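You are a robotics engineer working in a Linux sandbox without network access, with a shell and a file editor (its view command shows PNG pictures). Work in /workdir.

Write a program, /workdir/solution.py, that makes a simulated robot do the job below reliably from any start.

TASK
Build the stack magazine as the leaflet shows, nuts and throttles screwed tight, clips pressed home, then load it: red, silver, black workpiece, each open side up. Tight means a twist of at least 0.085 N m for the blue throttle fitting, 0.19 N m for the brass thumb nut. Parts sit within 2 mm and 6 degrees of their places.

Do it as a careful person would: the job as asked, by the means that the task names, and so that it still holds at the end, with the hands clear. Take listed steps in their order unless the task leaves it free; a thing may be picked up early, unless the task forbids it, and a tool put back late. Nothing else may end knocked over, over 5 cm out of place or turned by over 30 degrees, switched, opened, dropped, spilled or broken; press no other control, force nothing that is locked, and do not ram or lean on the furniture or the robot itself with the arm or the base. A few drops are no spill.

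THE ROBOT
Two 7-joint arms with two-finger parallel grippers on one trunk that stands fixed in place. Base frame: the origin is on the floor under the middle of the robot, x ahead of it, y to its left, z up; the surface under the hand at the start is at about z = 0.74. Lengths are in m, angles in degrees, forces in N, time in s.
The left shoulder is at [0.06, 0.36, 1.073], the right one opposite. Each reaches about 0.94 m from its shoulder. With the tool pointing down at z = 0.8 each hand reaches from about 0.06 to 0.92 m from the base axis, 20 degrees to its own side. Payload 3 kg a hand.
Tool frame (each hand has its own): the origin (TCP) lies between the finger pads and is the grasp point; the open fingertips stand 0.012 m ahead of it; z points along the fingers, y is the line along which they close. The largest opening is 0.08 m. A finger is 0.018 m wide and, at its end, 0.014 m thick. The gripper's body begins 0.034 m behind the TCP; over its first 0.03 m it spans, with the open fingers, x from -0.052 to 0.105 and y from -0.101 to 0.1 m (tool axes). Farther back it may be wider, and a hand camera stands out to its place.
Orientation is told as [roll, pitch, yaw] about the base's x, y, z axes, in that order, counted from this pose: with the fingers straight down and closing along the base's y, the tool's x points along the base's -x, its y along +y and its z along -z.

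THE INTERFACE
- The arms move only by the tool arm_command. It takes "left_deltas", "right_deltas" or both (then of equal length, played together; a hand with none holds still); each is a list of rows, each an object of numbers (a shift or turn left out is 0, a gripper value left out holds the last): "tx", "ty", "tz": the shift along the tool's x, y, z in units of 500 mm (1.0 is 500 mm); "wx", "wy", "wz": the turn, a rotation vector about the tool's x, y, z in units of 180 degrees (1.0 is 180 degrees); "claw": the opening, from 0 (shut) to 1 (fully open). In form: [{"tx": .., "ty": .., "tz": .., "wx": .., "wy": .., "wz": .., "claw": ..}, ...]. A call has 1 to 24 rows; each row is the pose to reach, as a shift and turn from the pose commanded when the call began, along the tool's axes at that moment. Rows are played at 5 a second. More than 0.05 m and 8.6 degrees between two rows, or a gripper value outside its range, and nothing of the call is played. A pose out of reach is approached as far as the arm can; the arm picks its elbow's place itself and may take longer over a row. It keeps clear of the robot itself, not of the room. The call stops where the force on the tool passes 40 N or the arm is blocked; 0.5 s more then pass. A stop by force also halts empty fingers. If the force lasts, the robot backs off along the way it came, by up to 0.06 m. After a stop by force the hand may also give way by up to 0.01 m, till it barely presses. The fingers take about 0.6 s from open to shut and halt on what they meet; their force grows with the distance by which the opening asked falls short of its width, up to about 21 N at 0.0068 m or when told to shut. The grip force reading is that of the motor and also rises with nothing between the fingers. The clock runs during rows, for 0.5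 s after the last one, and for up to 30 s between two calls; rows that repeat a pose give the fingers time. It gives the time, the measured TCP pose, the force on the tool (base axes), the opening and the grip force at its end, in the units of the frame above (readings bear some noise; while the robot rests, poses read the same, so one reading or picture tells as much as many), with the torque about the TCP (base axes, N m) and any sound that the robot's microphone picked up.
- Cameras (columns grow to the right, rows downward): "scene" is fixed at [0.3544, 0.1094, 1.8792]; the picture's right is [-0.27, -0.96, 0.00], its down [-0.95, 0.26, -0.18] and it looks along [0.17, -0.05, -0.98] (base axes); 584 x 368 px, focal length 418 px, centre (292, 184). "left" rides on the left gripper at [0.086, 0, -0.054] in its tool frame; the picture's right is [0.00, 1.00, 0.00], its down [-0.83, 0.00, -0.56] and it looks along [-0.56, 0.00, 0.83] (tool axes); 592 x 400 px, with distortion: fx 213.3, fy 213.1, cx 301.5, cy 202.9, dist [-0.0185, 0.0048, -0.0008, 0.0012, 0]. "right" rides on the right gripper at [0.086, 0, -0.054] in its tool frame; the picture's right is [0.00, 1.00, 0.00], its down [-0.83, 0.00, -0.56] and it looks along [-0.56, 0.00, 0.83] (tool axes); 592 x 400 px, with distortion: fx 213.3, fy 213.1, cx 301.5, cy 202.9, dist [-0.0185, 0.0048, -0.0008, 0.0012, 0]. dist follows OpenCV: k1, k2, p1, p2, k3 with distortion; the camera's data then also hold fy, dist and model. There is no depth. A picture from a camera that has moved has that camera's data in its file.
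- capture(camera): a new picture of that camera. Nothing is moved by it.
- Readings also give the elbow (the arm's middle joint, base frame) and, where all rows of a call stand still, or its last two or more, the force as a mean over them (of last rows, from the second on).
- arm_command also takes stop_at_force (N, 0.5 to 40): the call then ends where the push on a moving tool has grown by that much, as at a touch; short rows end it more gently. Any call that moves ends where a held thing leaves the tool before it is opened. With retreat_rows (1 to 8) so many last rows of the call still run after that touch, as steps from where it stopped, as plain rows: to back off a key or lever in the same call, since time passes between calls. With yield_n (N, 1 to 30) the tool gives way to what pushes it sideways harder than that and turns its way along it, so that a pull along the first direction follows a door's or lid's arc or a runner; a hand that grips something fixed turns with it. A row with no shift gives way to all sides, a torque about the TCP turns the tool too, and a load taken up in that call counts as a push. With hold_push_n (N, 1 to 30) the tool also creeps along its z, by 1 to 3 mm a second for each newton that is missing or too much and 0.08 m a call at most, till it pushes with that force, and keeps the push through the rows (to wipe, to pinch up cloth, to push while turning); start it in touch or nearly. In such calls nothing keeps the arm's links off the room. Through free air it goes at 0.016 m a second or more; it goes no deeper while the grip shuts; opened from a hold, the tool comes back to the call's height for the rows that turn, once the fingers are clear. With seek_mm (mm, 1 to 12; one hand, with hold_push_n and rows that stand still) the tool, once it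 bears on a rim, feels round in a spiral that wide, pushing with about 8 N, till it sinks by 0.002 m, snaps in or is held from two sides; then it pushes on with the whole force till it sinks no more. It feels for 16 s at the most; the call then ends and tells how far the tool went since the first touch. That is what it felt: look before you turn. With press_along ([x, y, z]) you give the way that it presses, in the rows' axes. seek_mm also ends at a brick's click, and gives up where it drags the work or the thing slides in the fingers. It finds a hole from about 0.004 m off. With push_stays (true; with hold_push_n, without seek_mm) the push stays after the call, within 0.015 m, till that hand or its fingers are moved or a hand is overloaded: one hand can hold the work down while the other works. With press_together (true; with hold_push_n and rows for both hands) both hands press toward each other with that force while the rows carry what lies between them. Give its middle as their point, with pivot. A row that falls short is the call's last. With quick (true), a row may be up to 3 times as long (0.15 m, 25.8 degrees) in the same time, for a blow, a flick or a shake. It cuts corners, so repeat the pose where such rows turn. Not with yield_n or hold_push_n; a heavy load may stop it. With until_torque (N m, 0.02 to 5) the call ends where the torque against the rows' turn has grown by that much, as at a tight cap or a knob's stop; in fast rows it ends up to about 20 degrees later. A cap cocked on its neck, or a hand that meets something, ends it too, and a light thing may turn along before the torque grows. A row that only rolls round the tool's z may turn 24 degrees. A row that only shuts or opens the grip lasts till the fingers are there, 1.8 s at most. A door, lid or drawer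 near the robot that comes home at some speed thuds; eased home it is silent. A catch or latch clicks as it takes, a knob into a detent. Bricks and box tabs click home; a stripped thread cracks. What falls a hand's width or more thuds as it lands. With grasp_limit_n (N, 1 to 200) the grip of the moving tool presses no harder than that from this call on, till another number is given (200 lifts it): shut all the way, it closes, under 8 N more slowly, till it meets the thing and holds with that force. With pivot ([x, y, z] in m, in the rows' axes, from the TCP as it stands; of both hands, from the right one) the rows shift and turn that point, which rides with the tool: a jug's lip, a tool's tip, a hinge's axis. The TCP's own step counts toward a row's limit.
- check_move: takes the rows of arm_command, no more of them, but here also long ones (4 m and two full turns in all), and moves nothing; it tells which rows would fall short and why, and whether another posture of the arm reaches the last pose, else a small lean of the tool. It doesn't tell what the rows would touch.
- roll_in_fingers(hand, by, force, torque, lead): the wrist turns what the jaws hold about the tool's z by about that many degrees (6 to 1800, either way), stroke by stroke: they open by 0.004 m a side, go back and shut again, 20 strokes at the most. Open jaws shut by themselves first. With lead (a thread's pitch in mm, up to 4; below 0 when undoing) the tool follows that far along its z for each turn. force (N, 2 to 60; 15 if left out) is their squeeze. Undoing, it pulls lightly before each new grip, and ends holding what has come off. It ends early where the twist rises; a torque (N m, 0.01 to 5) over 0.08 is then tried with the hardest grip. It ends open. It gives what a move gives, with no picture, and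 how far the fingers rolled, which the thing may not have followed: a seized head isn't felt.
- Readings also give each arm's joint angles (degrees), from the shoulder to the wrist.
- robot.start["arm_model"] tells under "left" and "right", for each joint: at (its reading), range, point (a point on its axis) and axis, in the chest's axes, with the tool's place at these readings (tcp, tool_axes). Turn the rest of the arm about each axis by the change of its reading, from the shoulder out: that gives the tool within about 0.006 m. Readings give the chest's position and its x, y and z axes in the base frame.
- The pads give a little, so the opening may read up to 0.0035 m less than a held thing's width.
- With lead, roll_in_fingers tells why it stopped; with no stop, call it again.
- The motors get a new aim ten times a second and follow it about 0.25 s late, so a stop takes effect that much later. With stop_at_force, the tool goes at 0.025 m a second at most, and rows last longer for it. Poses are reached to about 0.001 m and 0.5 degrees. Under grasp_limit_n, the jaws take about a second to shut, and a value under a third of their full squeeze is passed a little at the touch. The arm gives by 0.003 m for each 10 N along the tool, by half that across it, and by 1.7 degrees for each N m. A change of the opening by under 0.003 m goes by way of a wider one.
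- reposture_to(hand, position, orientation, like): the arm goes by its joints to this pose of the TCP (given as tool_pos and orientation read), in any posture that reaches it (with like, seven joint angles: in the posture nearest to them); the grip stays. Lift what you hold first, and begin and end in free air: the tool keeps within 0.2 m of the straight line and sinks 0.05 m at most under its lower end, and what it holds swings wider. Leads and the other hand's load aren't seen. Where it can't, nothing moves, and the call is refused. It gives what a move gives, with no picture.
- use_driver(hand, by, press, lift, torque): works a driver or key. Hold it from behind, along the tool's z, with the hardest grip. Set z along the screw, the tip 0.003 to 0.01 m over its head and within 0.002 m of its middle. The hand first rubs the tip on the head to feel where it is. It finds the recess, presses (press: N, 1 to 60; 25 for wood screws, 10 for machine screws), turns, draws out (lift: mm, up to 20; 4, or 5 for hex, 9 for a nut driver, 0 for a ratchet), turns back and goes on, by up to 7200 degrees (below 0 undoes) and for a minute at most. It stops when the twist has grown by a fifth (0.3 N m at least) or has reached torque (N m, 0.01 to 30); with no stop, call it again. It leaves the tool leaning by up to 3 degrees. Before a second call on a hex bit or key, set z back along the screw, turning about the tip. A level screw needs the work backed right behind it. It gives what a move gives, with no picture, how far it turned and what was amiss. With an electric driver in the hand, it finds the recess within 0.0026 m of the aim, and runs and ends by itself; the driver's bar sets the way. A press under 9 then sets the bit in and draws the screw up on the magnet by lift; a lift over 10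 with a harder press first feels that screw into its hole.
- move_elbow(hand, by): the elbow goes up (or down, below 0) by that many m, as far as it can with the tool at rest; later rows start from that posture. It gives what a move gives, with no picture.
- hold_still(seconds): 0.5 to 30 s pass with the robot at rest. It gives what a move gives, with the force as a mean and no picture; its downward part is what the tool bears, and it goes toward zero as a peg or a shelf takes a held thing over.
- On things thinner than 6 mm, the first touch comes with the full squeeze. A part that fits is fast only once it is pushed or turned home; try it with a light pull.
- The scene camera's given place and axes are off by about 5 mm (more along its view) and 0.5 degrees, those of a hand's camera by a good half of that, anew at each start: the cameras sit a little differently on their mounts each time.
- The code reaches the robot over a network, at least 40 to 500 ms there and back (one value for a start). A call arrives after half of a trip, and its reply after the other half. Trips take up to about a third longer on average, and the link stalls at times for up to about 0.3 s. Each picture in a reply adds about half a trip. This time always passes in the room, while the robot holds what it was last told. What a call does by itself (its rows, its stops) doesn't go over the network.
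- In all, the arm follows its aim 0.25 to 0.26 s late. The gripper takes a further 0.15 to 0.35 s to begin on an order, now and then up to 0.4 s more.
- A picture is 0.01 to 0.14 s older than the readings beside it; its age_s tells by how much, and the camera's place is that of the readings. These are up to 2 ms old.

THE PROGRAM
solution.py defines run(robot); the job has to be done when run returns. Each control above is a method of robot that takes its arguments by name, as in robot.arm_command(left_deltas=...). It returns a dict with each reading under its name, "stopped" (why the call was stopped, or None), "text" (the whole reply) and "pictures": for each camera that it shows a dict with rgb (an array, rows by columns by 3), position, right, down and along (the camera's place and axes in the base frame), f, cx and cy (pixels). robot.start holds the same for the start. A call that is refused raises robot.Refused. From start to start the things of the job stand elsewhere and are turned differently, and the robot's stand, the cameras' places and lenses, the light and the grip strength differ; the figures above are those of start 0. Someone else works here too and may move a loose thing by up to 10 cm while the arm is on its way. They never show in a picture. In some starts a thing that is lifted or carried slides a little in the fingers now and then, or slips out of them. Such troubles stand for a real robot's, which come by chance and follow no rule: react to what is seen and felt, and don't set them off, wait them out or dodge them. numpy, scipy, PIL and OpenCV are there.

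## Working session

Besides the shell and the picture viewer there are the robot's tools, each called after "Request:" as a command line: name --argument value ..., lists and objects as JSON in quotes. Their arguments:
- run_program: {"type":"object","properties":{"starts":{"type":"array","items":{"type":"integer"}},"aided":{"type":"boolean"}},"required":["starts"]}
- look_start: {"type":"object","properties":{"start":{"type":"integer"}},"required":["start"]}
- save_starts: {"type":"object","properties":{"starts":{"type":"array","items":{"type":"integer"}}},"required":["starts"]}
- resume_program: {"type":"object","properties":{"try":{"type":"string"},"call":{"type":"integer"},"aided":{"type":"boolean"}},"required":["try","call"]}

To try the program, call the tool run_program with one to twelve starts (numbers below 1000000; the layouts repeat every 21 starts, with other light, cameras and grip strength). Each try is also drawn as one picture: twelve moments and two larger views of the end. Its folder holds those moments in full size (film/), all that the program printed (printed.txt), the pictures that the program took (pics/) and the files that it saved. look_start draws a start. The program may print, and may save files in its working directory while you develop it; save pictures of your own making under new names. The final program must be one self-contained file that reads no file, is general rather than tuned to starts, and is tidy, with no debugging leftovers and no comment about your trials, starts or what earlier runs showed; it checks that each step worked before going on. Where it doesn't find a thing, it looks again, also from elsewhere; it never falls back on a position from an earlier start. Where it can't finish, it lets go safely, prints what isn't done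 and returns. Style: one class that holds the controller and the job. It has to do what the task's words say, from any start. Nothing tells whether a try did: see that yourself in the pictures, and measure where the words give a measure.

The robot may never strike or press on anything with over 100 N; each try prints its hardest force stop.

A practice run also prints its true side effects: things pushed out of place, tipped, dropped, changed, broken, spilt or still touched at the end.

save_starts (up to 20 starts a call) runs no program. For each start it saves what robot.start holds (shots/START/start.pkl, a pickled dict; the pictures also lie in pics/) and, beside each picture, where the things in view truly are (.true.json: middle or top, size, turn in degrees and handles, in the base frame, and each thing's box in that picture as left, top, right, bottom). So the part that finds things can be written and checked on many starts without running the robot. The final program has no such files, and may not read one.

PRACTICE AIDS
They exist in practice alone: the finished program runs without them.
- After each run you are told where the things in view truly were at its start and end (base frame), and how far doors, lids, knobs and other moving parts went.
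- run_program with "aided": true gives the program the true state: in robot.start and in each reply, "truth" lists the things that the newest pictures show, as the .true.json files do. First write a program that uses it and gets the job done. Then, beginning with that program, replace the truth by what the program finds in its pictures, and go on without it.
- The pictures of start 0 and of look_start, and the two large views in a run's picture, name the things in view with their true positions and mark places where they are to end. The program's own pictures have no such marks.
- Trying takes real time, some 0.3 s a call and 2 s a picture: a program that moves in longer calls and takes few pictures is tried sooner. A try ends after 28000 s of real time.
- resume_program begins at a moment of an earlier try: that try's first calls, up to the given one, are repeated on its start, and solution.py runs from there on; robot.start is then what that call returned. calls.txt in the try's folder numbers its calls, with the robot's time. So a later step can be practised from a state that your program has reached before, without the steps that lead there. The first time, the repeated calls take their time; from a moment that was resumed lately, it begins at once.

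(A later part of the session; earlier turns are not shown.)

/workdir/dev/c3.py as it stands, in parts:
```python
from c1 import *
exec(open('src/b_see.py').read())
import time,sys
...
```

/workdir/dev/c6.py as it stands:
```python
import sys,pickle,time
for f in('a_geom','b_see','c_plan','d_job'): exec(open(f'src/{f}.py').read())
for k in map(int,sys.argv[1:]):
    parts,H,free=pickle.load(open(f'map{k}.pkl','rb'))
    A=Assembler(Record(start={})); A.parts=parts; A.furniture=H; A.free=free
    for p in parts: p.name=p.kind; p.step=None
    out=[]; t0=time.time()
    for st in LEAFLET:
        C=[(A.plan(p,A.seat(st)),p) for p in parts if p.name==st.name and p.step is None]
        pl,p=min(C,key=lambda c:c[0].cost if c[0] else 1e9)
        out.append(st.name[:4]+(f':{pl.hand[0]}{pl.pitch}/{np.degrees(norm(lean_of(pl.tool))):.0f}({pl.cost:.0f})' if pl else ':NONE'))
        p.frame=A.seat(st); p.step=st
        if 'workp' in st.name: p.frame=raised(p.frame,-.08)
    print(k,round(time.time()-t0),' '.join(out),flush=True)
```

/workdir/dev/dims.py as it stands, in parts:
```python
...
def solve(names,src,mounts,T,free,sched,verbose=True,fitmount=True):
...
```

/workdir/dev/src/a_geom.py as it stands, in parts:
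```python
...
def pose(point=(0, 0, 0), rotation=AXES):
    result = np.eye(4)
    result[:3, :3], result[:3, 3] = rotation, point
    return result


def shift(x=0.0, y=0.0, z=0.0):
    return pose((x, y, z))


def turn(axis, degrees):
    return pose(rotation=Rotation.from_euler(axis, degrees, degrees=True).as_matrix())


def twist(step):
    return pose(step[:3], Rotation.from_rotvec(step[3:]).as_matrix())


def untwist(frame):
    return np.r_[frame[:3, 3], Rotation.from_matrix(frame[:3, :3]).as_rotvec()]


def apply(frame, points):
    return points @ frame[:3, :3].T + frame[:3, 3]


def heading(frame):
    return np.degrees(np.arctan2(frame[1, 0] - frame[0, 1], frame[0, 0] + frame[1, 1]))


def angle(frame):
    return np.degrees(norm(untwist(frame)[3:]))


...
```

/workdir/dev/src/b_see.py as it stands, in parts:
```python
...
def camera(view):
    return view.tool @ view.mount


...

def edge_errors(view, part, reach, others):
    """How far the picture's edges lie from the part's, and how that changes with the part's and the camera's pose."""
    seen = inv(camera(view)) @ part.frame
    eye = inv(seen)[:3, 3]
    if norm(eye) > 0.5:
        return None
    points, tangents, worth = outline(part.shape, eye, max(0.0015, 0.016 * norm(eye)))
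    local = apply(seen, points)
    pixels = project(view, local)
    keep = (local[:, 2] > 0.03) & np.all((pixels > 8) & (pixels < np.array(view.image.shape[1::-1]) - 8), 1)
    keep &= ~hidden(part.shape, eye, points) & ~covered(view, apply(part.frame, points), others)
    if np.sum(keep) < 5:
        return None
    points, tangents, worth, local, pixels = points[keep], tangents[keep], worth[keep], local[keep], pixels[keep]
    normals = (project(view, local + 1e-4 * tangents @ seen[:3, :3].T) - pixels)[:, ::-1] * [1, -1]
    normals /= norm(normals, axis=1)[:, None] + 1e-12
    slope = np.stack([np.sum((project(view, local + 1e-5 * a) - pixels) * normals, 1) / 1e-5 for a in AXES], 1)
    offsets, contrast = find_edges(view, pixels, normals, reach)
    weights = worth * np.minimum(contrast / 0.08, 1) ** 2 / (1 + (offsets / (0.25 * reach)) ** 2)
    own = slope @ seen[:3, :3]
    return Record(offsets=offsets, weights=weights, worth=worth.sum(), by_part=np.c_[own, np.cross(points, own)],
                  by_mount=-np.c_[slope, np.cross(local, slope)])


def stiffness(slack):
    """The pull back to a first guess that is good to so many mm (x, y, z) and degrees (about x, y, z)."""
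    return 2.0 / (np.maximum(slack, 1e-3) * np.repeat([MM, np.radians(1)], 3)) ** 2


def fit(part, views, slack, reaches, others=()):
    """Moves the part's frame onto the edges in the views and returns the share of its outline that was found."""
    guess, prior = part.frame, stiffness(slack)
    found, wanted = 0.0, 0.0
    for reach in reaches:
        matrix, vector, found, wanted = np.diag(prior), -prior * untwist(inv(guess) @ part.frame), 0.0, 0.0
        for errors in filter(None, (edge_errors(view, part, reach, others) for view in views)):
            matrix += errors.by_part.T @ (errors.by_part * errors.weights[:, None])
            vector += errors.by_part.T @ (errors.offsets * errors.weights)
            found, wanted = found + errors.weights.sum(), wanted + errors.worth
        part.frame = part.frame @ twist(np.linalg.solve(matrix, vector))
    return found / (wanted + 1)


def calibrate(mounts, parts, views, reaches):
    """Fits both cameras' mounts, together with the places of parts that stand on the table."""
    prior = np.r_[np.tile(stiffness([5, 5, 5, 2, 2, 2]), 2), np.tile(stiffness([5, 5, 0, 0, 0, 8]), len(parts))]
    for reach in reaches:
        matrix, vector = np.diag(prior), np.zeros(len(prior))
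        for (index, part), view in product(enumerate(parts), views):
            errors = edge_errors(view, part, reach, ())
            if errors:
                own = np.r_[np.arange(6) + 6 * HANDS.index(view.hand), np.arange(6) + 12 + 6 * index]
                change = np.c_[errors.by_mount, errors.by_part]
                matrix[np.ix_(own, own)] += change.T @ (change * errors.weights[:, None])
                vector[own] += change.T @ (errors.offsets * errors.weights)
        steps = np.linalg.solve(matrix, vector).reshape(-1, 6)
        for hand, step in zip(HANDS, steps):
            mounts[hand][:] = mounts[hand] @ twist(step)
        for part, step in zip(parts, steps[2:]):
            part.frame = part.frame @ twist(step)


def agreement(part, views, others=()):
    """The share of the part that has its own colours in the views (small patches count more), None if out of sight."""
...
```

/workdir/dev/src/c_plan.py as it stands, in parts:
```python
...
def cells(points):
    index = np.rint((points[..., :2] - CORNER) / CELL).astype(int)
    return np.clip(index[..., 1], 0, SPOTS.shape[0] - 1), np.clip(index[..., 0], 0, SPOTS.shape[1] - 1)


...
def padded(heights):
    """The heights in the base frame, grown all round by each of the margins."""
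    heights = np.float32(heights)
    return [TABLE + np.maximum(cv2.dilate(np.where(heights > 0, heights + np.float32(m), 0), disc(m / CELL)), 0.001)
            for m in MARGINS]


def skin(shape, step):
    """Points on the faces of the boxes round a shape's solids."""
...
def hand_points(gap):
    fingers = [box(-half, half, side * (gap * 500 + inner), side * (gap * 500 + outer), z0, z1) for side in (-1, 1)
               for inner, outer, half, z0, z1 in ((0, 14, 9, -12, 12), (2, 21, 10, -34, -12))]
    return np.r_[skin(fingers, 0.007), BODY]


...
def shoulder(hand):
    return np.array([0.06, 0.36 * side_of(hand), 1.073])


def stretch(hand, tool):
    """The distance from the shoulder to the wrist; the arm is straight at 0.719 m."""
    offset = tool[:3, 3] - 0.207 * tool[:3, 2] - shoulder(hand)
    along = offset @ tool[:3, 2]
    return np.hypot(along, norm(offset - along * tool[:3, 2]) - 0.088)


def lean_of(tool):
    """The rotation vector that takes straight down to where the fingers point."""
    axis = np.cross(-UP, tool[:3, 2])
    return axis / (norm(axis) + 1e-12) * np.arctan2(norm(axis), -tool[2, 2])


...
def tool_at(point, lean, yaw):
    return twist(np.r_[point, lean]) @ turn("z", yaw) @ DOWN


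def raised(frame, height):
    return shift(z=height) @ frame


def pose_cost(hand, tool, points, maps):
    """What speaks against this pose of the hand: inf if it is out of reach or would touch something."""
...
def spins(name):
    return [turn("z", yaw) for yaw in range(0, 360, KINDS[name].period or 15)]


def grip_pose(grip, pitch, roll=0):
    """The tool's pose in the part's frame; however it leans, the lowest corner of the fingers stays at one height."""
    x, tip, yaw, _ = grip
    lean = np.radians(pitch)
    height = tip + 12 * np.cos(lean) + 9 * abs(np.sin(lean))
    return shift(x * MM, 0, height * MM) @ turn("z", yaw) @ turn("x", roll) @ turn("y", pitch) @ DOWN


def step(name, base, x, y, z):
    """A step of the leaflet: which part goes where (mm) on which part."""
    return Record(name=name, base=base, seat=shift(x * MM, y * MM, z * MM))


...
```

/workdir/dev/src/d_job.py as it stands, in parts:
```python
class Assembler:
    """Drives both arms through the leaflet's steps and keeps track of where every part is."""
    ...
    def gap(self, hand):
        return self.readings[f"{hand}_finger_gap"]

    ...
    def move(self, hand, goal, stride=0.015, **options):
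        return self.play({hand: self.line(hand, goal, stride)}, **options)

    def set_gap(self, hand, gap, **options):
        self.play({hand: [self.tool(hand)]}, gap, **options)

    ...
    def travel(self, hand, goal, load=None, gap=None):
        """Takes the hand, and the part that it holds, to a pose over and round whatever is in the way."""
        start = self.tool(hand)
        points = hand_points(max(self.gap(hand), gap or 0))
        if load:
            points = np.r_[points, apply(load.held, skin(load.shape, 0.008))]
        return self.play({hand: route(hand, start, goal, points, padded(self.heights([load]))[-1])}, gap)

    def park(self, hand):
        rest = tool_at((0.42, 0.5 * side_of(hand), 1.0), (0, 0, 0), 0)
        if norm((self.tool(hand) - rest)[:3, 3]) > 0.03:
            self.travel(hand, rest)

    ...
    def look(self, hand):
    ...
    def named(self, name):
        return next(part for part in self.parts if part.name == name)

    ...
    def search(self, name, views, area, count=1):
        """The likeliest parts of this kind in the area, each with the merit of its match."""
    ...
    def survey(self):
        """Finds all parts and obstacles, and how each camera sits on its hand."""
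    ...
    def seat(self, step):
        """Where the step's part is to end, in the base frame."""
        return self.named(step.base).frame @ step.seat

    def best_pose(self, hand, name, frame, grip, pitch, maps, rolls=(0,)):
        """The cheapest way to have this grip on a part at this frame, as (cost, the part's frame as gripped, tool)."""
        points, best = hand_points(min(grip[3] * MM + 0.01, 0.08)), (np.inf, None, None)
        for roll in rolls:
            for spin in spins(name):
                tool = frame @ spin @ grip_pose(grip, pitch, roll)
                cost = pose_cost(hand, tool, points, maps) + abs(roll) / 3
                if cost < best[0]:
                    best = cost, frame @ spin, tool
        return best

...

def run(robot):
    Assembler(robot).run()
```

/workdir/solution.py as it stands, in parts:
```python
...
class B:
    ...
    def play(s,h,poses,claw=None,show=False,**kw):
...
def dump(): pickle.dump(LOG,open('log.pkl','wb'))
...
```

```bash
cd /workdir/dev && python - <<'EOF'
s=open('src/b_see.py').read()
s=s.replace('''def edge_errors(view, part, reach, others):
    """How far the picture's edges lie from the part's, and how that changes with the part's and the camera's pose."""''','''def edge_errors(view, part, reach, others, pivot):
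    """How far the picture's edges lie from the part's, and how that changes as it moves in the pivot's frame."""''')
s=s.replace('''    own = slope @ seen[:3, :3]
    return Record(offsets=offsets, weights=weights, worth=worth.sum(), by_part=np.c_[own, np.cross(points, own)],
''','''    own, levers = slope @ (inv(camera(view)) @ pivot)[:3, :3], apply(inv(pivot) @ part.frame, points)
    return Record(offsets=offsets, weights=weights, worth=worth.sum(), by_part=np.c_[own, np.cross(levers, own)],
''')
a=s.index('def fit('); b=s.index('def calibrate')
s=s[:a]+'''def fit(part, views, slack, reaches, others=(), pivot=None):
    """Moves the part's frame onto the edges in the views and returns the share of its outline that was found."""
    pivot = part.frame if pivot is None else pivot
    guess, prior, change = inv(pivot) @ part.frame, stiffness(slack), np.zeros(6)
    found, wanted = 0.0, 0.0
    for reach in reaches:
        matrix, vector, found, wanted = np.diag(prior), -prior * change, 0.0, 0.0
        for errors in filter(None, (edge_errors(view, part, reach, others, pivot) for view in views)):
            matrix += errors.by_part.T @ (errors.by_part * errors.weights[:, None])
            vector += errors.by_part.T @ (errors.offsets * errors.weights)
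            found, wanted = found + errors.weights.sum(), wanted + errors.worth
        change += np.linalg.solve(matrix, vector)
        part.frame = pivot @ twist(change) @ guess
    return found / (wanted + 1)


'''+s[b:]
s=s.replace("errors = edge_errors(view, part, reach, ())","errors = edge_errors(view, part, reach, (), part.frame)")
s=s.replace("np.minimum(contrast / 0.08, 1) ** 2",'np.minimum(contrast / (0.03 if part.name == "tube" else 0.07), 1) ** 2')
open('src/b_see.py','w').write(s)
s=open('src/d_job.py').read()
a=s.index('    def best_pose'); b=s.index('def run(robot)')
s=s[:a]+'''    def holds(self, part, frame, maps, rolls=(0,), only=None):
        """The ways to hold the part when it is at this frame, by (hand, grip, pitch), each at its best turn."""
        found = {}
        for hand, grip, pitch in only or product(HANDS, KINDS[part.name].grips, PITCHES):
            points = hand_points(min(grip[3] * MM + 0.01, 0.08))
            for roll, spin in product(rolls, spins(part.name)):
                tool = frame @ spin @ grip_pose(grip, pitch, roll)
                cost = pose_cost(hand, tool, points, maps) + abs(roll) / 3
                if cost < getattr(found.get((hand, grip, pitch)), "cost", np.inf):
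                    found[hand, grip, pitch] = Record(cost=cost, hand=hand, grip=grip, pitch=pitch, roll=roll, spin=spin)
        return found

    def plan(self, part, target):
        """How to take the part up: for the target in one go, or else for a free spot where it can be gripped anew."""
        heights = self.heights([part])
        maps = padded(heights)
        picks = self.holds(part, part.frame, maps, ROLLS if part.name in ("rail", "pusher", "stop") else (0,))
        places = self.holds(part, target, maps)
        plans = [Record(cost=picks[key].cost + 2 * places[key].cost, hold=picks[key], spot=None)
                 for key in picks.keys() & places.keys()]
        extra = 30 if part.name in ("pin", "throttle") else 8
        firsts, seconds = (sorted(ways, key=lambda key: ways[key].cost)[:3] for ways in (picks, places))
        least = picks[firsts[0]].cost + 2 * places[seconds[0]].cost + extra if picks and places else np.inf
        if least < min((plan.cost for plan in plans), default=np.inf):
            for spot, crowding in self.free_spots(part, heights, target):
                puts, takes = (self.holds(part, spot, maps, only=keys) for keys in (firsts, seconds))
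                if puts and takes:
                    first = min(puts, key=lambda key: picks[key].cost + puts[key].cost)
                    second = min(takes[key].cost + 2 * places[key].cost for key in takes)
                    plans.append(Record(cost=picks[first].cost + puts[first].cost + second + extra + crowding,
                                        hold=picks[first], spot=spot))
        return min(plans, key=lambda plan: plan.cost, default=None)

    def free_spots(self, part, heights, target):
        """Frames on the bare table where the part could stand, each with a cost for being crowded or out of the way."""
        room = cv2.distanceTransform(np.uint8((heights == 0) & (self.free > 0)), cv2.DIST_L2, 3) * CELL
        footprint, found = skin(part.shape, 0.01), []
        yaws = range(0, KINDS[part.name].period or 1, 30)
        for x, y, yaw in product(np.arange(0.34, 0.82, 0.02), np.arange(-0.3, 0.3, 0.02), yaws):
            if room[cells(np.array([x, y]))] > 0.02:
                spot = shift(x, y, TABLE) @ turn("z", yaw)
                space = room[cells(apply(spot, footprint))].min()
                way = norm((spot - part.frame)[:2, 3]) + norm((spot - target)[:2, 3])
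                far = max(max(norm(spot[:2, 3] - shoulder(hand)[:2]) for hand in HANDS) - 0.74, 0)
                if space > 0.012:
                    found.append((spot, 0.04 / min(space, 0.03) + 3 * way + 20 * far))
        found.sort(key=lambda item: item[1])
        return found[:30] + found[30::max(len(found) // 50, 1)]

    # ------------------------------------------------------------ handling

    def others(self, part):
        return [p for p in self.parts if p is not part and norm((p.frame - part.frame)[:2, 3]) < 0.3]

    def refit(self, part, view, slack=STANDING):
        """Checks in a close view that the part is about where it was, and takes its place from there."""
        trial = Record(name=part.name, shape=part.shape, frame=part.frame)
        support = fit(trial, [view], slack, (7, 5, 3, 2.5, 2.5), self.others(part))
        part.merit = support + (agreement(trial, [view], self.others(part)) or 0)
        if support > 0.3:
            part.frame = trial.frame
        return support > 0.3

    def pick(self, part, hold):
        hand = hold.hand
        self.park(HANDS[hand == "left"])
        grip = hold.spin @ grip_pose(hold.grip, hold.pitch, hold.roll)
        self.travel(hand, raised(part.frame @ grip, 0.06), gap=0.08)
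        view = self.look(hand)
        if not self.refit(part, view):
            return False
        if part.name in ("pusher", "sensor"):
            other = Record(name=part.name, shape=part.shape, frame=part.frame @ turn("z", 180))
            if self.refit(other, view) and other.merit > part.merit:
                part.frame = other.frame
                return False
        goal = part.frame @ grip
        self.move(hand, raised(goal, 0.025), gap=hold.grip[3] * MM + 0.012, stop_at_force=10)
        self.move(hand, raised(goal, 0.007), 0.005, stop_at_force=6)
        self.move(hand, goal, 0.003, stop_at_force=6)
        self.set_gap(hand, 0)
        if abs(self.gap(hand) + 0.001 - hold.grip[3] * MM) > 0.004:
            self.set_gap(hand, hold.grip[3] * MM + 0.012)
            self.move(hand, raised(goal, 0.06))
            return False
        part.held = inv(grip_pose(hold.grip, hold.pitch)) if hold.roll else inv(self.tool(hand)) @ part.frame @ hold.spin
        part.held[1, 3] = 0
        part.width = hold.grip[3] * MM
        self.move(hand, raised(self.tool(hand), 0.03), 0.01)
        return True

    def measure_held(self, hand, part, view):
        part.frame = view.tool @ part.held
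        support = fit(part, [view], (2, 0.3, 1, 1, 3, 1), (6, 4, 3, 2.5, 2.5), pivot=view.tool)
        part.held = inv(view.tool) @ part.frame
        return support

    def aim(self, hand, part, target):
        """The tool's pose that puts the held part at the target, turned as suits the arm best."""
        maps, points = padded(self.heights([part])), hand_points(part.width + 0.006)
        return min(spins(part.name), key=lambda spin: pose_cost(hand, target @ spin @ inv(part.held), points, maps))

    def release(self, hand, part):
        part.frame = self.tool(hand) @ part.held
        self.set_gap(hand, part.width + 0.008)
        self.move(hand, raised(self.tool(hand), 0.03), 0.008)
        self.move(hand, raised(self.tool(hand), 0.03), gap=0.08)

    def put_down(self, hand, part, spot):
        spot = spot @ self.aim(hand, part, spot)
        self.travel(hand, raised(spot @ inv(part.held), 0.03), load=part)
        self.measure_held(hand, part, self.look(hand))
        goal = spot @ inv(part.held)
        self.move(hand, raised(goal, 0.005), 0.008)
        self.move(hand, raised(goal, -0.004), 0.002, stop_at_force=3)
        self.release(hand, part)
        part.frame = shift(*part.frame[:2, 3], TABLE) @ turn("z", heading(part.frame))

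    def fetch(self, step):
        for _ in range(6):
            plans = [(self.plan(part, self.seat(step)), part) for part in self.parts if part.name == step.name and not part.step]
            plan, part = min(plans, key=lambda item: item[0].cost if item[0] else np.inf)
            if not plan:
                raise RuntimeError(f"no way to grip the {step.name}")
            if self.pick(part, plan.hold):
                if plan.spot is None:
                    return plan.hold.hand, part
                self.put_down(plan.hold.hand, part, plan.spot)
            elif part.merit < 1:
                views = []
                for x, y in ((-0.06, 0.1), (-0.06, -0.1)):
                    goal = tool_at(part.frame[:3, 3] + [x, y, 0.18], (0, 0, 0), 0)
                    while stretch(plan.hold.hand, goal) > 0.69:
                        goal = shift(-0.01) @ goal
                    self.travel(plan.hold.hand, goal)
                    views.append(self.look(plan.hold.hand))
                x, y = part.frame[:2, 3]
                found = self.search(part.name, views, (x - 0.2, x + 0.2, y - 0.2, y + 0.2), 2)
                twins = [p for p in self.parts if p.name == part.name and p is not part]
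                part.frame = next(f.frame for f in found if all(norm((f.frame - p.frame)[:2, 3]) > 0.015 for p in twins))
        raise RuntimeError(f"could not pick up the {step.name}")

    def line_up(self, hand, part, step):
        """Brings the held part just over its place and returns the tool's pose at which it would sit home."""
        entry, spin = KINDS[part.name].entry, self.aim(hand, part, self.seat(step))
        self.travel(hand, raised(self.seat(step) @ spin @ inv(part.held), entry + 0.02), load=part)
        view = self.look(hand)
        self.measure_held(hand, part, view)
        base = self.named(step.base)
        self.refit(base, view, STANDING if base.name == "plate" else (2, 2, 0.3, 0, 0, 2))
        goal = self.seat(step) @ spin @ inv(part.held)
        self.move(hand, raised(goal, entry + 0.009), 0.004)
        self.move(hand, raised(goal, entry + 0.003), 0.002)
        return goal


'''+s[b:]
open('src/d_job.py','w').write(s)
s=open('c6.py').read()
s=s.replace("out.append(st.name[:4]+(f':{pl.hand[0]}{pl.pitch}/{np.degrees(norm(lean_of(pl.tool))):.0f}({pl.cost:.0f})' if pl else ':NONE'))","""out.append(st.name[:4]+(f':{pl.hold.hand[0]}{pl.hold.pitch}/{pl.hold.roll}({pl.cost:.0f})' if pl else ':NONE'))
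        if pl and pl.spot is not None:
            p.frame=pl.spot; pl=A.plan(p,A.seat(st)); out[-1]+=f'>{pl.hold.hand[0]}{pl.hold.pitch}({pl.cost:.0f})'+('!!' if pl.spot is not None else '')""")
open('c6.py','w').write(s)
EOF
export OMP_NUM_THREADS=1 OPENBLAS_NUM_THREADS=1;  python c6.py 1 2 3 4 5 6 > o1 & python c6.py 7 8 9 10 11 12 >o2; wait; cat o1 o2
```

```text
1 8 rail:l0/0(2) rail:l30/15(27)>r0(2) stop:l0/0(21)>r10(10) push:l0/0(8) cyli:l0/0(2) thro:l0/0(2) thro:l10/0(5) pin:l10/0(11) sens:l-20/0(7) reed:l0/0(3) reed:l0/0(3) brid:r0/0(2) nut:r0/0(2) nut:r-10/0(5) tube:r0/0(0) red :r0/0(8) silv:r0/0(8) blac:r0/0(8)
2 5 rail:l-10/0(13) rail:NONE stop:r0/0(3) push:l0/0(10) cyli:l0/0(2) thro:l0/0(2) thro:l0/0(3) pin:r10/0(11) sens:r-10/0(5) reed:l0/0(3) reed:l0/0(3) brid:r-10/0(5) nut:r0/0(2) nut:NONE tube:r0/0(0) red :r0/0(8) silv:r0/0(8) blac:r0/0(8)
3 5 rail:l0/0(16)>r0(3) rail:NONE stop:r0/0(6) push:NONE cyli:l-10/0(4) thro:l0/0(2) thro:l-10/0(4) pin:l-10/0(14) sens:l0/0(16)>r-10(5) reed:l0/0(3) reed:l0/0(5) brid:r-10/0(4) nut:r0/0(3) nut:r-10/0(6) tube:r-10/0(2) red :r40/0(24) silv:r-10/0(10) blac:r-10/0(10)
4 6 rail:l0/0(15)>r0(2) rail:l0/22(30)>r0(7) stop:r10/0(13) push:NONE cyli:l0/0(2) thro:l0/0(2) thro:l0/0(3) pin:l-10/0(17) sens:l0/0(20)>r0(8) reed:l0/0(3) reed:l0/0(4) brid:r20/0(20)>r0(3) nut:r0/0(2) nut:r0/0(4) tube:r0/0(0) red :r0/0(8) silv:r0/0(8) blac:r0/0(8)
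5 5 rail:l0/0(2) rail:l40/8(31)>r0(2) stop:l-20/0(9) push:l0/0(20)>l0(8) cyli:l0/0(2) thro:l0/0(2) thro:l0/0(2) pin:l0/0(8) sens:NONE reed:l0/0(3) reed:l0/0(3) brid:r20/0(11) nut:r0/0(2) nut:r0/0(2) tube:r0/0(0) red :r0/0(8) silv:r0/0(8) blac:r0/0(8)
6 6 rail:l0/0(14)>r0(2) rail:l0/0(19)>r0(7) stop:r0/0(2) push:NONE cyli:l0/0(3) thro:l0/0(2) thro:r-10/0(4) pin:l0/0(9) sens:r-10/0(4) reed:l0/0(3) reed:l0/0(3) brid:r0/0(3) nut:r0/0(2) nut:r0/0(3) tube:r0/0(0) red :r0/0(8) silv:r0/0(8) blac:r0/0(8)
7 7 rail:l0/0(2) rail:l0/0(2) stop:NONE push:l0/0(9) cyli:l30/0(18)>r0(2) thro:l0/0(2) thro:l0/0(3) pin:l0/0(9) sens:r0/0(15)>l10(4) reed:r0/0(3) reed:r0/0(3) brid:r0/0(2) nut:l0/0(2) nut:l0/0(3) tube:r10/0(2) red :r0/0(9) silv:r30/0(17) blac:NONE
8 8 rail:l0/0(5) rail:l0/0(16)>r0(3) stop:l0/0(14)>r0(2) push:NONE cyli:l0/0(2) thro:l0/0(2) thro:l20/0(11) pin:l0/0(8) sens:l0/0(15)>r-10(4) reed:l0/0(3) reed:l0/0(3) brid:NONE nut:r0/0(2) nut:r0/0(2) tube:r0/0(1) red :r0/0(8) silv:r0/0(8) blac:r0/0(8)
9 6 rail:l0/0(4) rail:l-10/0(18)>r0(3) stop:r10/0(10) push:l0/0(9) cyli:l0/0(2) thro:l0/0(2) thro:l0/0(2) pin:l0/0(8) sens:l0/0(18)>r20(7) reed:l0/0(3) reed:r0/0(4) brid:r10/0(6) nut:r0/0(3) nut:r20/0(8) tube:r0/0(0) red :NONE silv:r0/0(8) blac:r0/0(8)
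10 5 rail:l0/0(2) rail:l0/0(2) stop:l0/0(3) push:l0/0(9) cyli:l20/0(17)>l0(2) thro:l0/0(2) thro:r0/0(2) pin:r20/0(14) sens:l0/0(10) reed:l0/0(3) reed:l0/0(3) brid:r0/0(3) nut:l0/0(2) nut:l0/0(2) tube:r0/0(0) red :r0/0(8) silv:l0/0(8) blac:r20/0(13)
11 5 rail:l0/0(2) rail:l0/0(3) stop:l10/0(11) push:l0/0(23)>l0(10) cyli:l20/0(10) thro:l0/0(2) thro:l40/0(16) pin:r0/0(8) sens:l10/0(5) reed:l0/0(3) reed:r0/0(5) brid:r0/0(2) nut:l0/0(2) nut:l0/0(2) tube:r0/0(0) red :r0/0(8) silv:r0/0(8) blac:r0/0(8)
12 5 rail:l-20/0(21)>l0(3) rail:NONE stop:l-10/0(8) push:l0/0(8) cyli:l0/0(2) thro:l0/0(2) thro:l10/0(5) pin:l0/0(8) sens:l0/0(17)>r-10(5) reed:l0/0(3) reed:l0/0(3) brid:r10/0(5) nut:r0/0(4) nut:r10/0(5) tube:l0/0(1) red :l10/0(13) silv:r0/0(10) blac:l-10/0(10)
```

```bash
cd /workdir/dev && cat > src/z_dev.py <<'EOF'


# ======== development harness (not part of the final program)
import pickle, zlib, base64, time as _time, traceback
np.set_printoptions(suppress=True, linewidth=200, precision=2)
DEV = Record(n=0, views=[], tag='', truth={}, verbose=True, log=open('log.txt', 'w'), k=0)
def say(*a):
    print(f'[{DEV.n}]', *a, file=DEV.log, flush=True)
def mm(T): return untwist(T) * [1e3, 1e3, 1e3, 57.296, 57.296, 57.296]
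class Proxy:
    def __init__(s, r): s._r = r; s.start = r.start; s.Refused = r.Refused
    def __getattr__(s, name):
        def f(**k):
            DEV.n += 1
            r = getattr(s._r, name)(**k)
            for t in r.get('truth', []) or []: DEV.truth.setdefault(t['name'], []).append((DEV.n, t['centre'], t.get('yaw'), t.get('tilt')))
            if name not in ('capture',):
                h = k.get('hand') or ('left' if 'left_deltas' in k else 'right')
                opts = {a: b for a, b in k.items() if 'deltas' not in a}
                rows = k.get(h + '_deltas', [])
                if rows and 'claw' in rows[0]: opts['gap'] = round(rows[0]['claw'] * 80, 1)
                known = ('time', 'left', 'right', 'chest')
                extra = [l for l in r['text'].split('\n') if l.strip() and not l.startswith(known) or 'fall short' in l]
                if h + '_tool_pos' in r:
                    say(f"{r['time']:.0f}s", name[:4], h[0], len(rows), opts or '', 'at', np.array(r[h + '_tool_pos']) * 1e3, np.array(r[h + '_orientation']), 'F', r[h + '_ft_force'], 'M', r[h+'_moment'], 'gap', round(r[h + '_finger_gap'] * 1e3, 1), r[h + '_finger_force'], *extra)
                else: say(name, r['text'])
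            return r
        return f
_look = Assembler.look
def look(self, hand):
    v = _look(self, hand); v.n = DEV.n
    DEV.views.append(dict(n=DEV.n, hand=hand, tool=v.tool, gap=v.gap, intr=(v.fx, v.fy, v.cx, v.cy, v.dist), parts=[(p.name, p.frame.copy()) for p in self.parts], png=cv2.imencode('.png', np.uint8(np.clip(v.image + .5, 0, 255)))[1]))
    return v
Assembler.look = look
_fit = fit
DEV.fits = []
def fit(part, views, slack, reaches, others=(), pivot=None):
    f0 = part.frame; r = _fit(part, views, slack, reaches, others, pivot)
    if len(views) == 1 or pivot is not None:
        pv = f0 if pivot is None else pivot
        say('   fit', part.name, 'held' if pivot is not None else '', f'sup {r:.2f} agr {agreement(part, views, others) or 0:.2f}', 'moved', mm(inv(pv) @ part.frame @ inv(f0) @ pv), 'at', part.frame[:3, 3] * 1e3, round(heading(part.frame), 1))
        DEV.fits.append((views[0].n, part.name, f0, part.frame.copy()))
    return r
def checkpoint(self, tag):
    say('== checkpoint', tag, 'call', DEV.n)
    state = {k: v for k, v in self.__dict__.items() if k not in ('robot', 'readings')}
    open(f'ck_{DEV.n}.pkz', 'wb').write(zlib.compress(pickle.dumps(state)))
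def devrun(robot, body):
    A = Assembler(Proxy(robot))
    if STATE:
        A.__dict__.update(pickle.loads(zlib.decompress(base64.b85decode(STATE)))); DEV.n = CALL0
    t0 = _time.time()
    try: body(A)
    except Exception: say(traceback.format_exc()); print(traceback.format_exc()[-600:])
    finally:
        pickle.dump(dict(views=DEV.views, fits=DEV.fits, truth=DEV.truth, mounts=A.mounts, tones=A.tones), open('dev.pkl', 'wb'))
        say('end', A.readings['time'], round(_time.time() - t0))
EOF
cat > mk.py <<'EOF'
"""mk.py [experiment.py [checkpoint.pkz]] -> ../solution.py ; no args: the clean program"""
import sys,base64,re
s=''.join(open(f'/workdir/dev/src/{f}.py').read() for f in('a_geom','b_see','c_plan','d_job'))
open('/workdir/dev/main.py','w').write(s)
if len(sys.argv)>1:
    s+=open('/workdir/dev/src/z_dev.py').read()
    s+='STATE=%r\nCALL0=%d\n'%((base64.b85encode(open(sys.argv[2],'rb').read()).decode(),int(re.findall(r'ck_(\d+)',sys.argv[2])[0])) if len(sys.argv)>2 else (None,0))
    s+=open(sys.argv[1]).read()+'\ndef run(robot): devrun(robot, body)\n'
open('/workdir/solution.py','w').write(s)
compile(s,'solution.py','exec')
EOF
cat > e1.py <<'EOF'
def body(A):
    if not A.parts:
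        A.survey(); say('mounts',[mm(inv(MOUNT)@A.mounts[h]) for h in HANDS])
        for p in A.parts: say(p.name,p.frame[:3,3]*1e3,round(heading(p.frame),1))
    for i,st in enumerate(LEAFLET[:5]):
        if any(p.step==i+1 for p in A.parts): continue
        checkpoint(A,f'before {i} {st.name}')
        hand,part=A.fetch(st)
        goal=A.line_up(hand,part,st)
        say('   lined up, off',mm(A.tool(hand)@inv(goal))[3:],(A.tool(hand)-goal)[:3,3]*1e3)
        checkpoint(A,f'lined {i} {st.name}')
        A.move(hand,raised(goal,-0.003),0.004,stop_at_force=6)
        say('   down, off',(A.tool(hand)-goal)[:3,3]*1e3)
        if (A.tool(hand)-goal)[2,3]>0.002:
            A.play({hand:[A.tool(hand)]*3},hold_push_n=10,seek_mm=3)
            say('   seek, off',(A.tool(hand)-goal)[:3,3]*1e3)
            A.move(hand,raised(A.tool(hand),-(A.tool(hand)-goal)[2,3]-0.003),0.004,stop_at_force=8 if st.name!='cylinder' else 25)
            say('   down, off',(A.tool(hand)-goal)[:3,3]*1e3)
        A.release(hand,part); part.step=i+1
        v=A.look(hand); A.refit(A.named('plate'),v); part.frame=A.seat(st)@min(spins(part.name),key=lambda s:angle(inv(A.seat(st)@s)@part.frame))
        A.refit(part,v,(2,2,2,0,0,2))
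        if (A.tool(hand)-goal)[2,3]>0.065: break
    checkpoint(A,'end')
EOF
python mk.py e1.py
```

```text
(no output)
```

Request:
run_program --starts '[10,1]' --aided true

```text
start 10: the program ran to its end; ended at 272 s after 132 calls; force stops 0; side effects: none; picture: runs/007_start10/film.png
truly, at the start (base frame, m): feeder base plate middle [0.588, 0.037, 0.771], turned 93.0 degrees; gold guide rail middle [0.59, 0.341, 0.753], turned -100.0 degrees; gold guide rail middle [0.76, 0.372, 0.753], turned -115.0 degrees; white pusher middle [0.46, 0.417, 0.751], turned -164.0 degrees; orange link pin middle [0.388, -0.349, 0.756], turned -26.0 degrees; red end stop middle [0.479, 0.203, 0.756], turned 93.0 degrees; blue tube bridge middle [0.63, -0.249, 0.75], turned -89.0 degrees; clear magazine tube middle [0.526, -0.245, 0.775], turned 66.0 degrees; red workpiece middle [0.714, -0.301, 0.752], turned -77.0 degrees; silver workpiece middle [0.421, -0.182, 0.752], turned 40.0 degrees; black workpiece middle [0.379, -0.279, 0.752], turned 168.0 degrees; push cylinder middle [0.394, 0.283, 0.751], turned -75.0 degrees; blue throttle fitting middle [0.473, 0.058, 0.757], turned 166.0 degrees; blue throttle fitting middle [0.686, 0.301, 0.757], turned 179.0 degrees; black reed switch middle [0.408, -0.024, 0.772], turned -88.0 degrees; black reed switch middle [0.41, -0.07, 0.772], turned -88.0 degrees
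truly, at the end (base frame, m): feeder base plate middle [0.587, 0.036, 0.771], turned 93.0 degrees; gold guide rail middle [0.611, 0.118, 0.767], turned -87.0 degrees; gold guide rail middle [0.552, 0.115, 0.767], turned -87.0 degrees; white pusher middle [0.585, 0.048, 0.765], turned 94.0 degrees; orange link pin middle [0.388, -0.349, 0.756], turned -26.0 degrees; blue tube bridge middle [0.63, -0.249, 0.75], turned -89.0 degrees; clear magazine tube middle [0.526, -0.245, 0.775], turned 66.0 degrees; red workpiece middle [0.714, -0.301, 0.752], turned -77.0 degrees; silver workpiece middle [0.421, -0.182, 0.752], turned 40.0 degrees; black workpiece middle [0.379, -0.279, 0.752], turned 168.0 degrees; push cylinder middle [0.592, -0.056, 0.771], turned 93.0 degrees; blue throttle fitting middle [0.473, 0.058, 0.757], turned 166.0 degrees; blue throttle fitting middle [0.712, 0.383, 0.749], turned 163.0 degrees; black reed switch middle [0.408, -0.024, 0.772], turned -88.0 degrees; black reed switch middle [0.41, -0.07, 0.772], turned -88.0 degrees; green light sensor middle [0.483, 0.297, 0.752], turned -7.0 degrees
truly, parts that move: left hand button slides from 0 (shut) to 4 (open) mm: -0 at the start, -0 to -0 on the way, -0 at the end

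start 1: the program ran to its end; ended at 296 s after 154 calls; force stops 0; side effects: none; picture: runs/007_start1/film.png
truly, at the start (base frame, m): feeder base plate middle [0.67, 0.041, 0.771], turned -91.0 degrees; gold guide rail middle [0.883, 0.305, 0.753], turned -11.0 degrees; gold guide rail middle [0.439, 0.279, 0.753], turned -101.0 degrees; white pusher middle [0.649, 0.369, 0.751], turned 24.0 degrees; orange link pin middle [0.755, 0.137, 0.756], turned -103.0 degrees; red end stop middle [0.744, 0.319, 0.756], turned 130.0 degrees; blue tube bridge middle [0.72, -0.25, 0.75], turned -90.0 degrees; clear magazine tube middle [0.598, -0.197, 0.775], turned 1.0 degrees; red workpiece middle [0.721, -0.402, 0.752], turned 114.0 degrees; silver workpiece middle [0.443, -0.259, 0.752], turned 83.0 degrees; black workpiece middle [0.571, -0.133, 0.752], turned -178.0 degrees; push cylinder middle [0.561, 0.34, 0.751], turned -93.0 degrees; blue throttle fitting middle [0.588, -0.079, 0.757], turned -112.0 degrees; blue throttle fitting middle [0.43, 0.004, 0.757], turned -101.0 degrees; black reed switch middle [0.485, 0.0, 0.772], turned -88.0 degrees; black reed switch middle [0.487, -0.046, 0.772], turned -88.0 degrees
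truly, at the end (base frame, m): feeder base plate middle [0.67, 0.041, 0.771], turned -91.0 degrees; gold guide rail middle [0.699, -0.039, 0.767], turned -91.0 degrees; gold guide rail middle [0.64, -0.039, 0.767], turned -91.0 degrees; white pusher middle [0.67, 0.031, 0.765], turned -91.0 degrees; orange link pin middle [0.755, 0.137, 0.756], turned -103.0 degrees; red end stop middle [0.667, -0.124, 0.77], turned 89.0 degrees; blue tube bridge middle [0.72, -0.25, 0.75], turned -90.0 degrees; clear magazine tube middle [0.598, -0.197, 0.775], turned 1.0 degrees; red workpiece middle [0.721, -0.402, 0.752], turned 114.0 degrees; silver workpiece middle [0.443, -0.259, 0.752], turned 83.0 degrees; black workpiece middle [0.571, -0.133, 0.752], turned -178.0 degrees; push cylinder middle [0.671, 0.133, 0.771], turned -91.0 degrees; blue throttle fitting middle [0.588, -0.079, 0.757], turned -112.0 degrees; blue throttle fitting middle [0.43, 0.004, 0.757], turned -101.0 degrees; black reed switch middle [0.485, 0.0, 0.772], turned -88.0 degrees; black reed switch middle [0.487, -0.046, 0.772], turned -88.0 degrees
```

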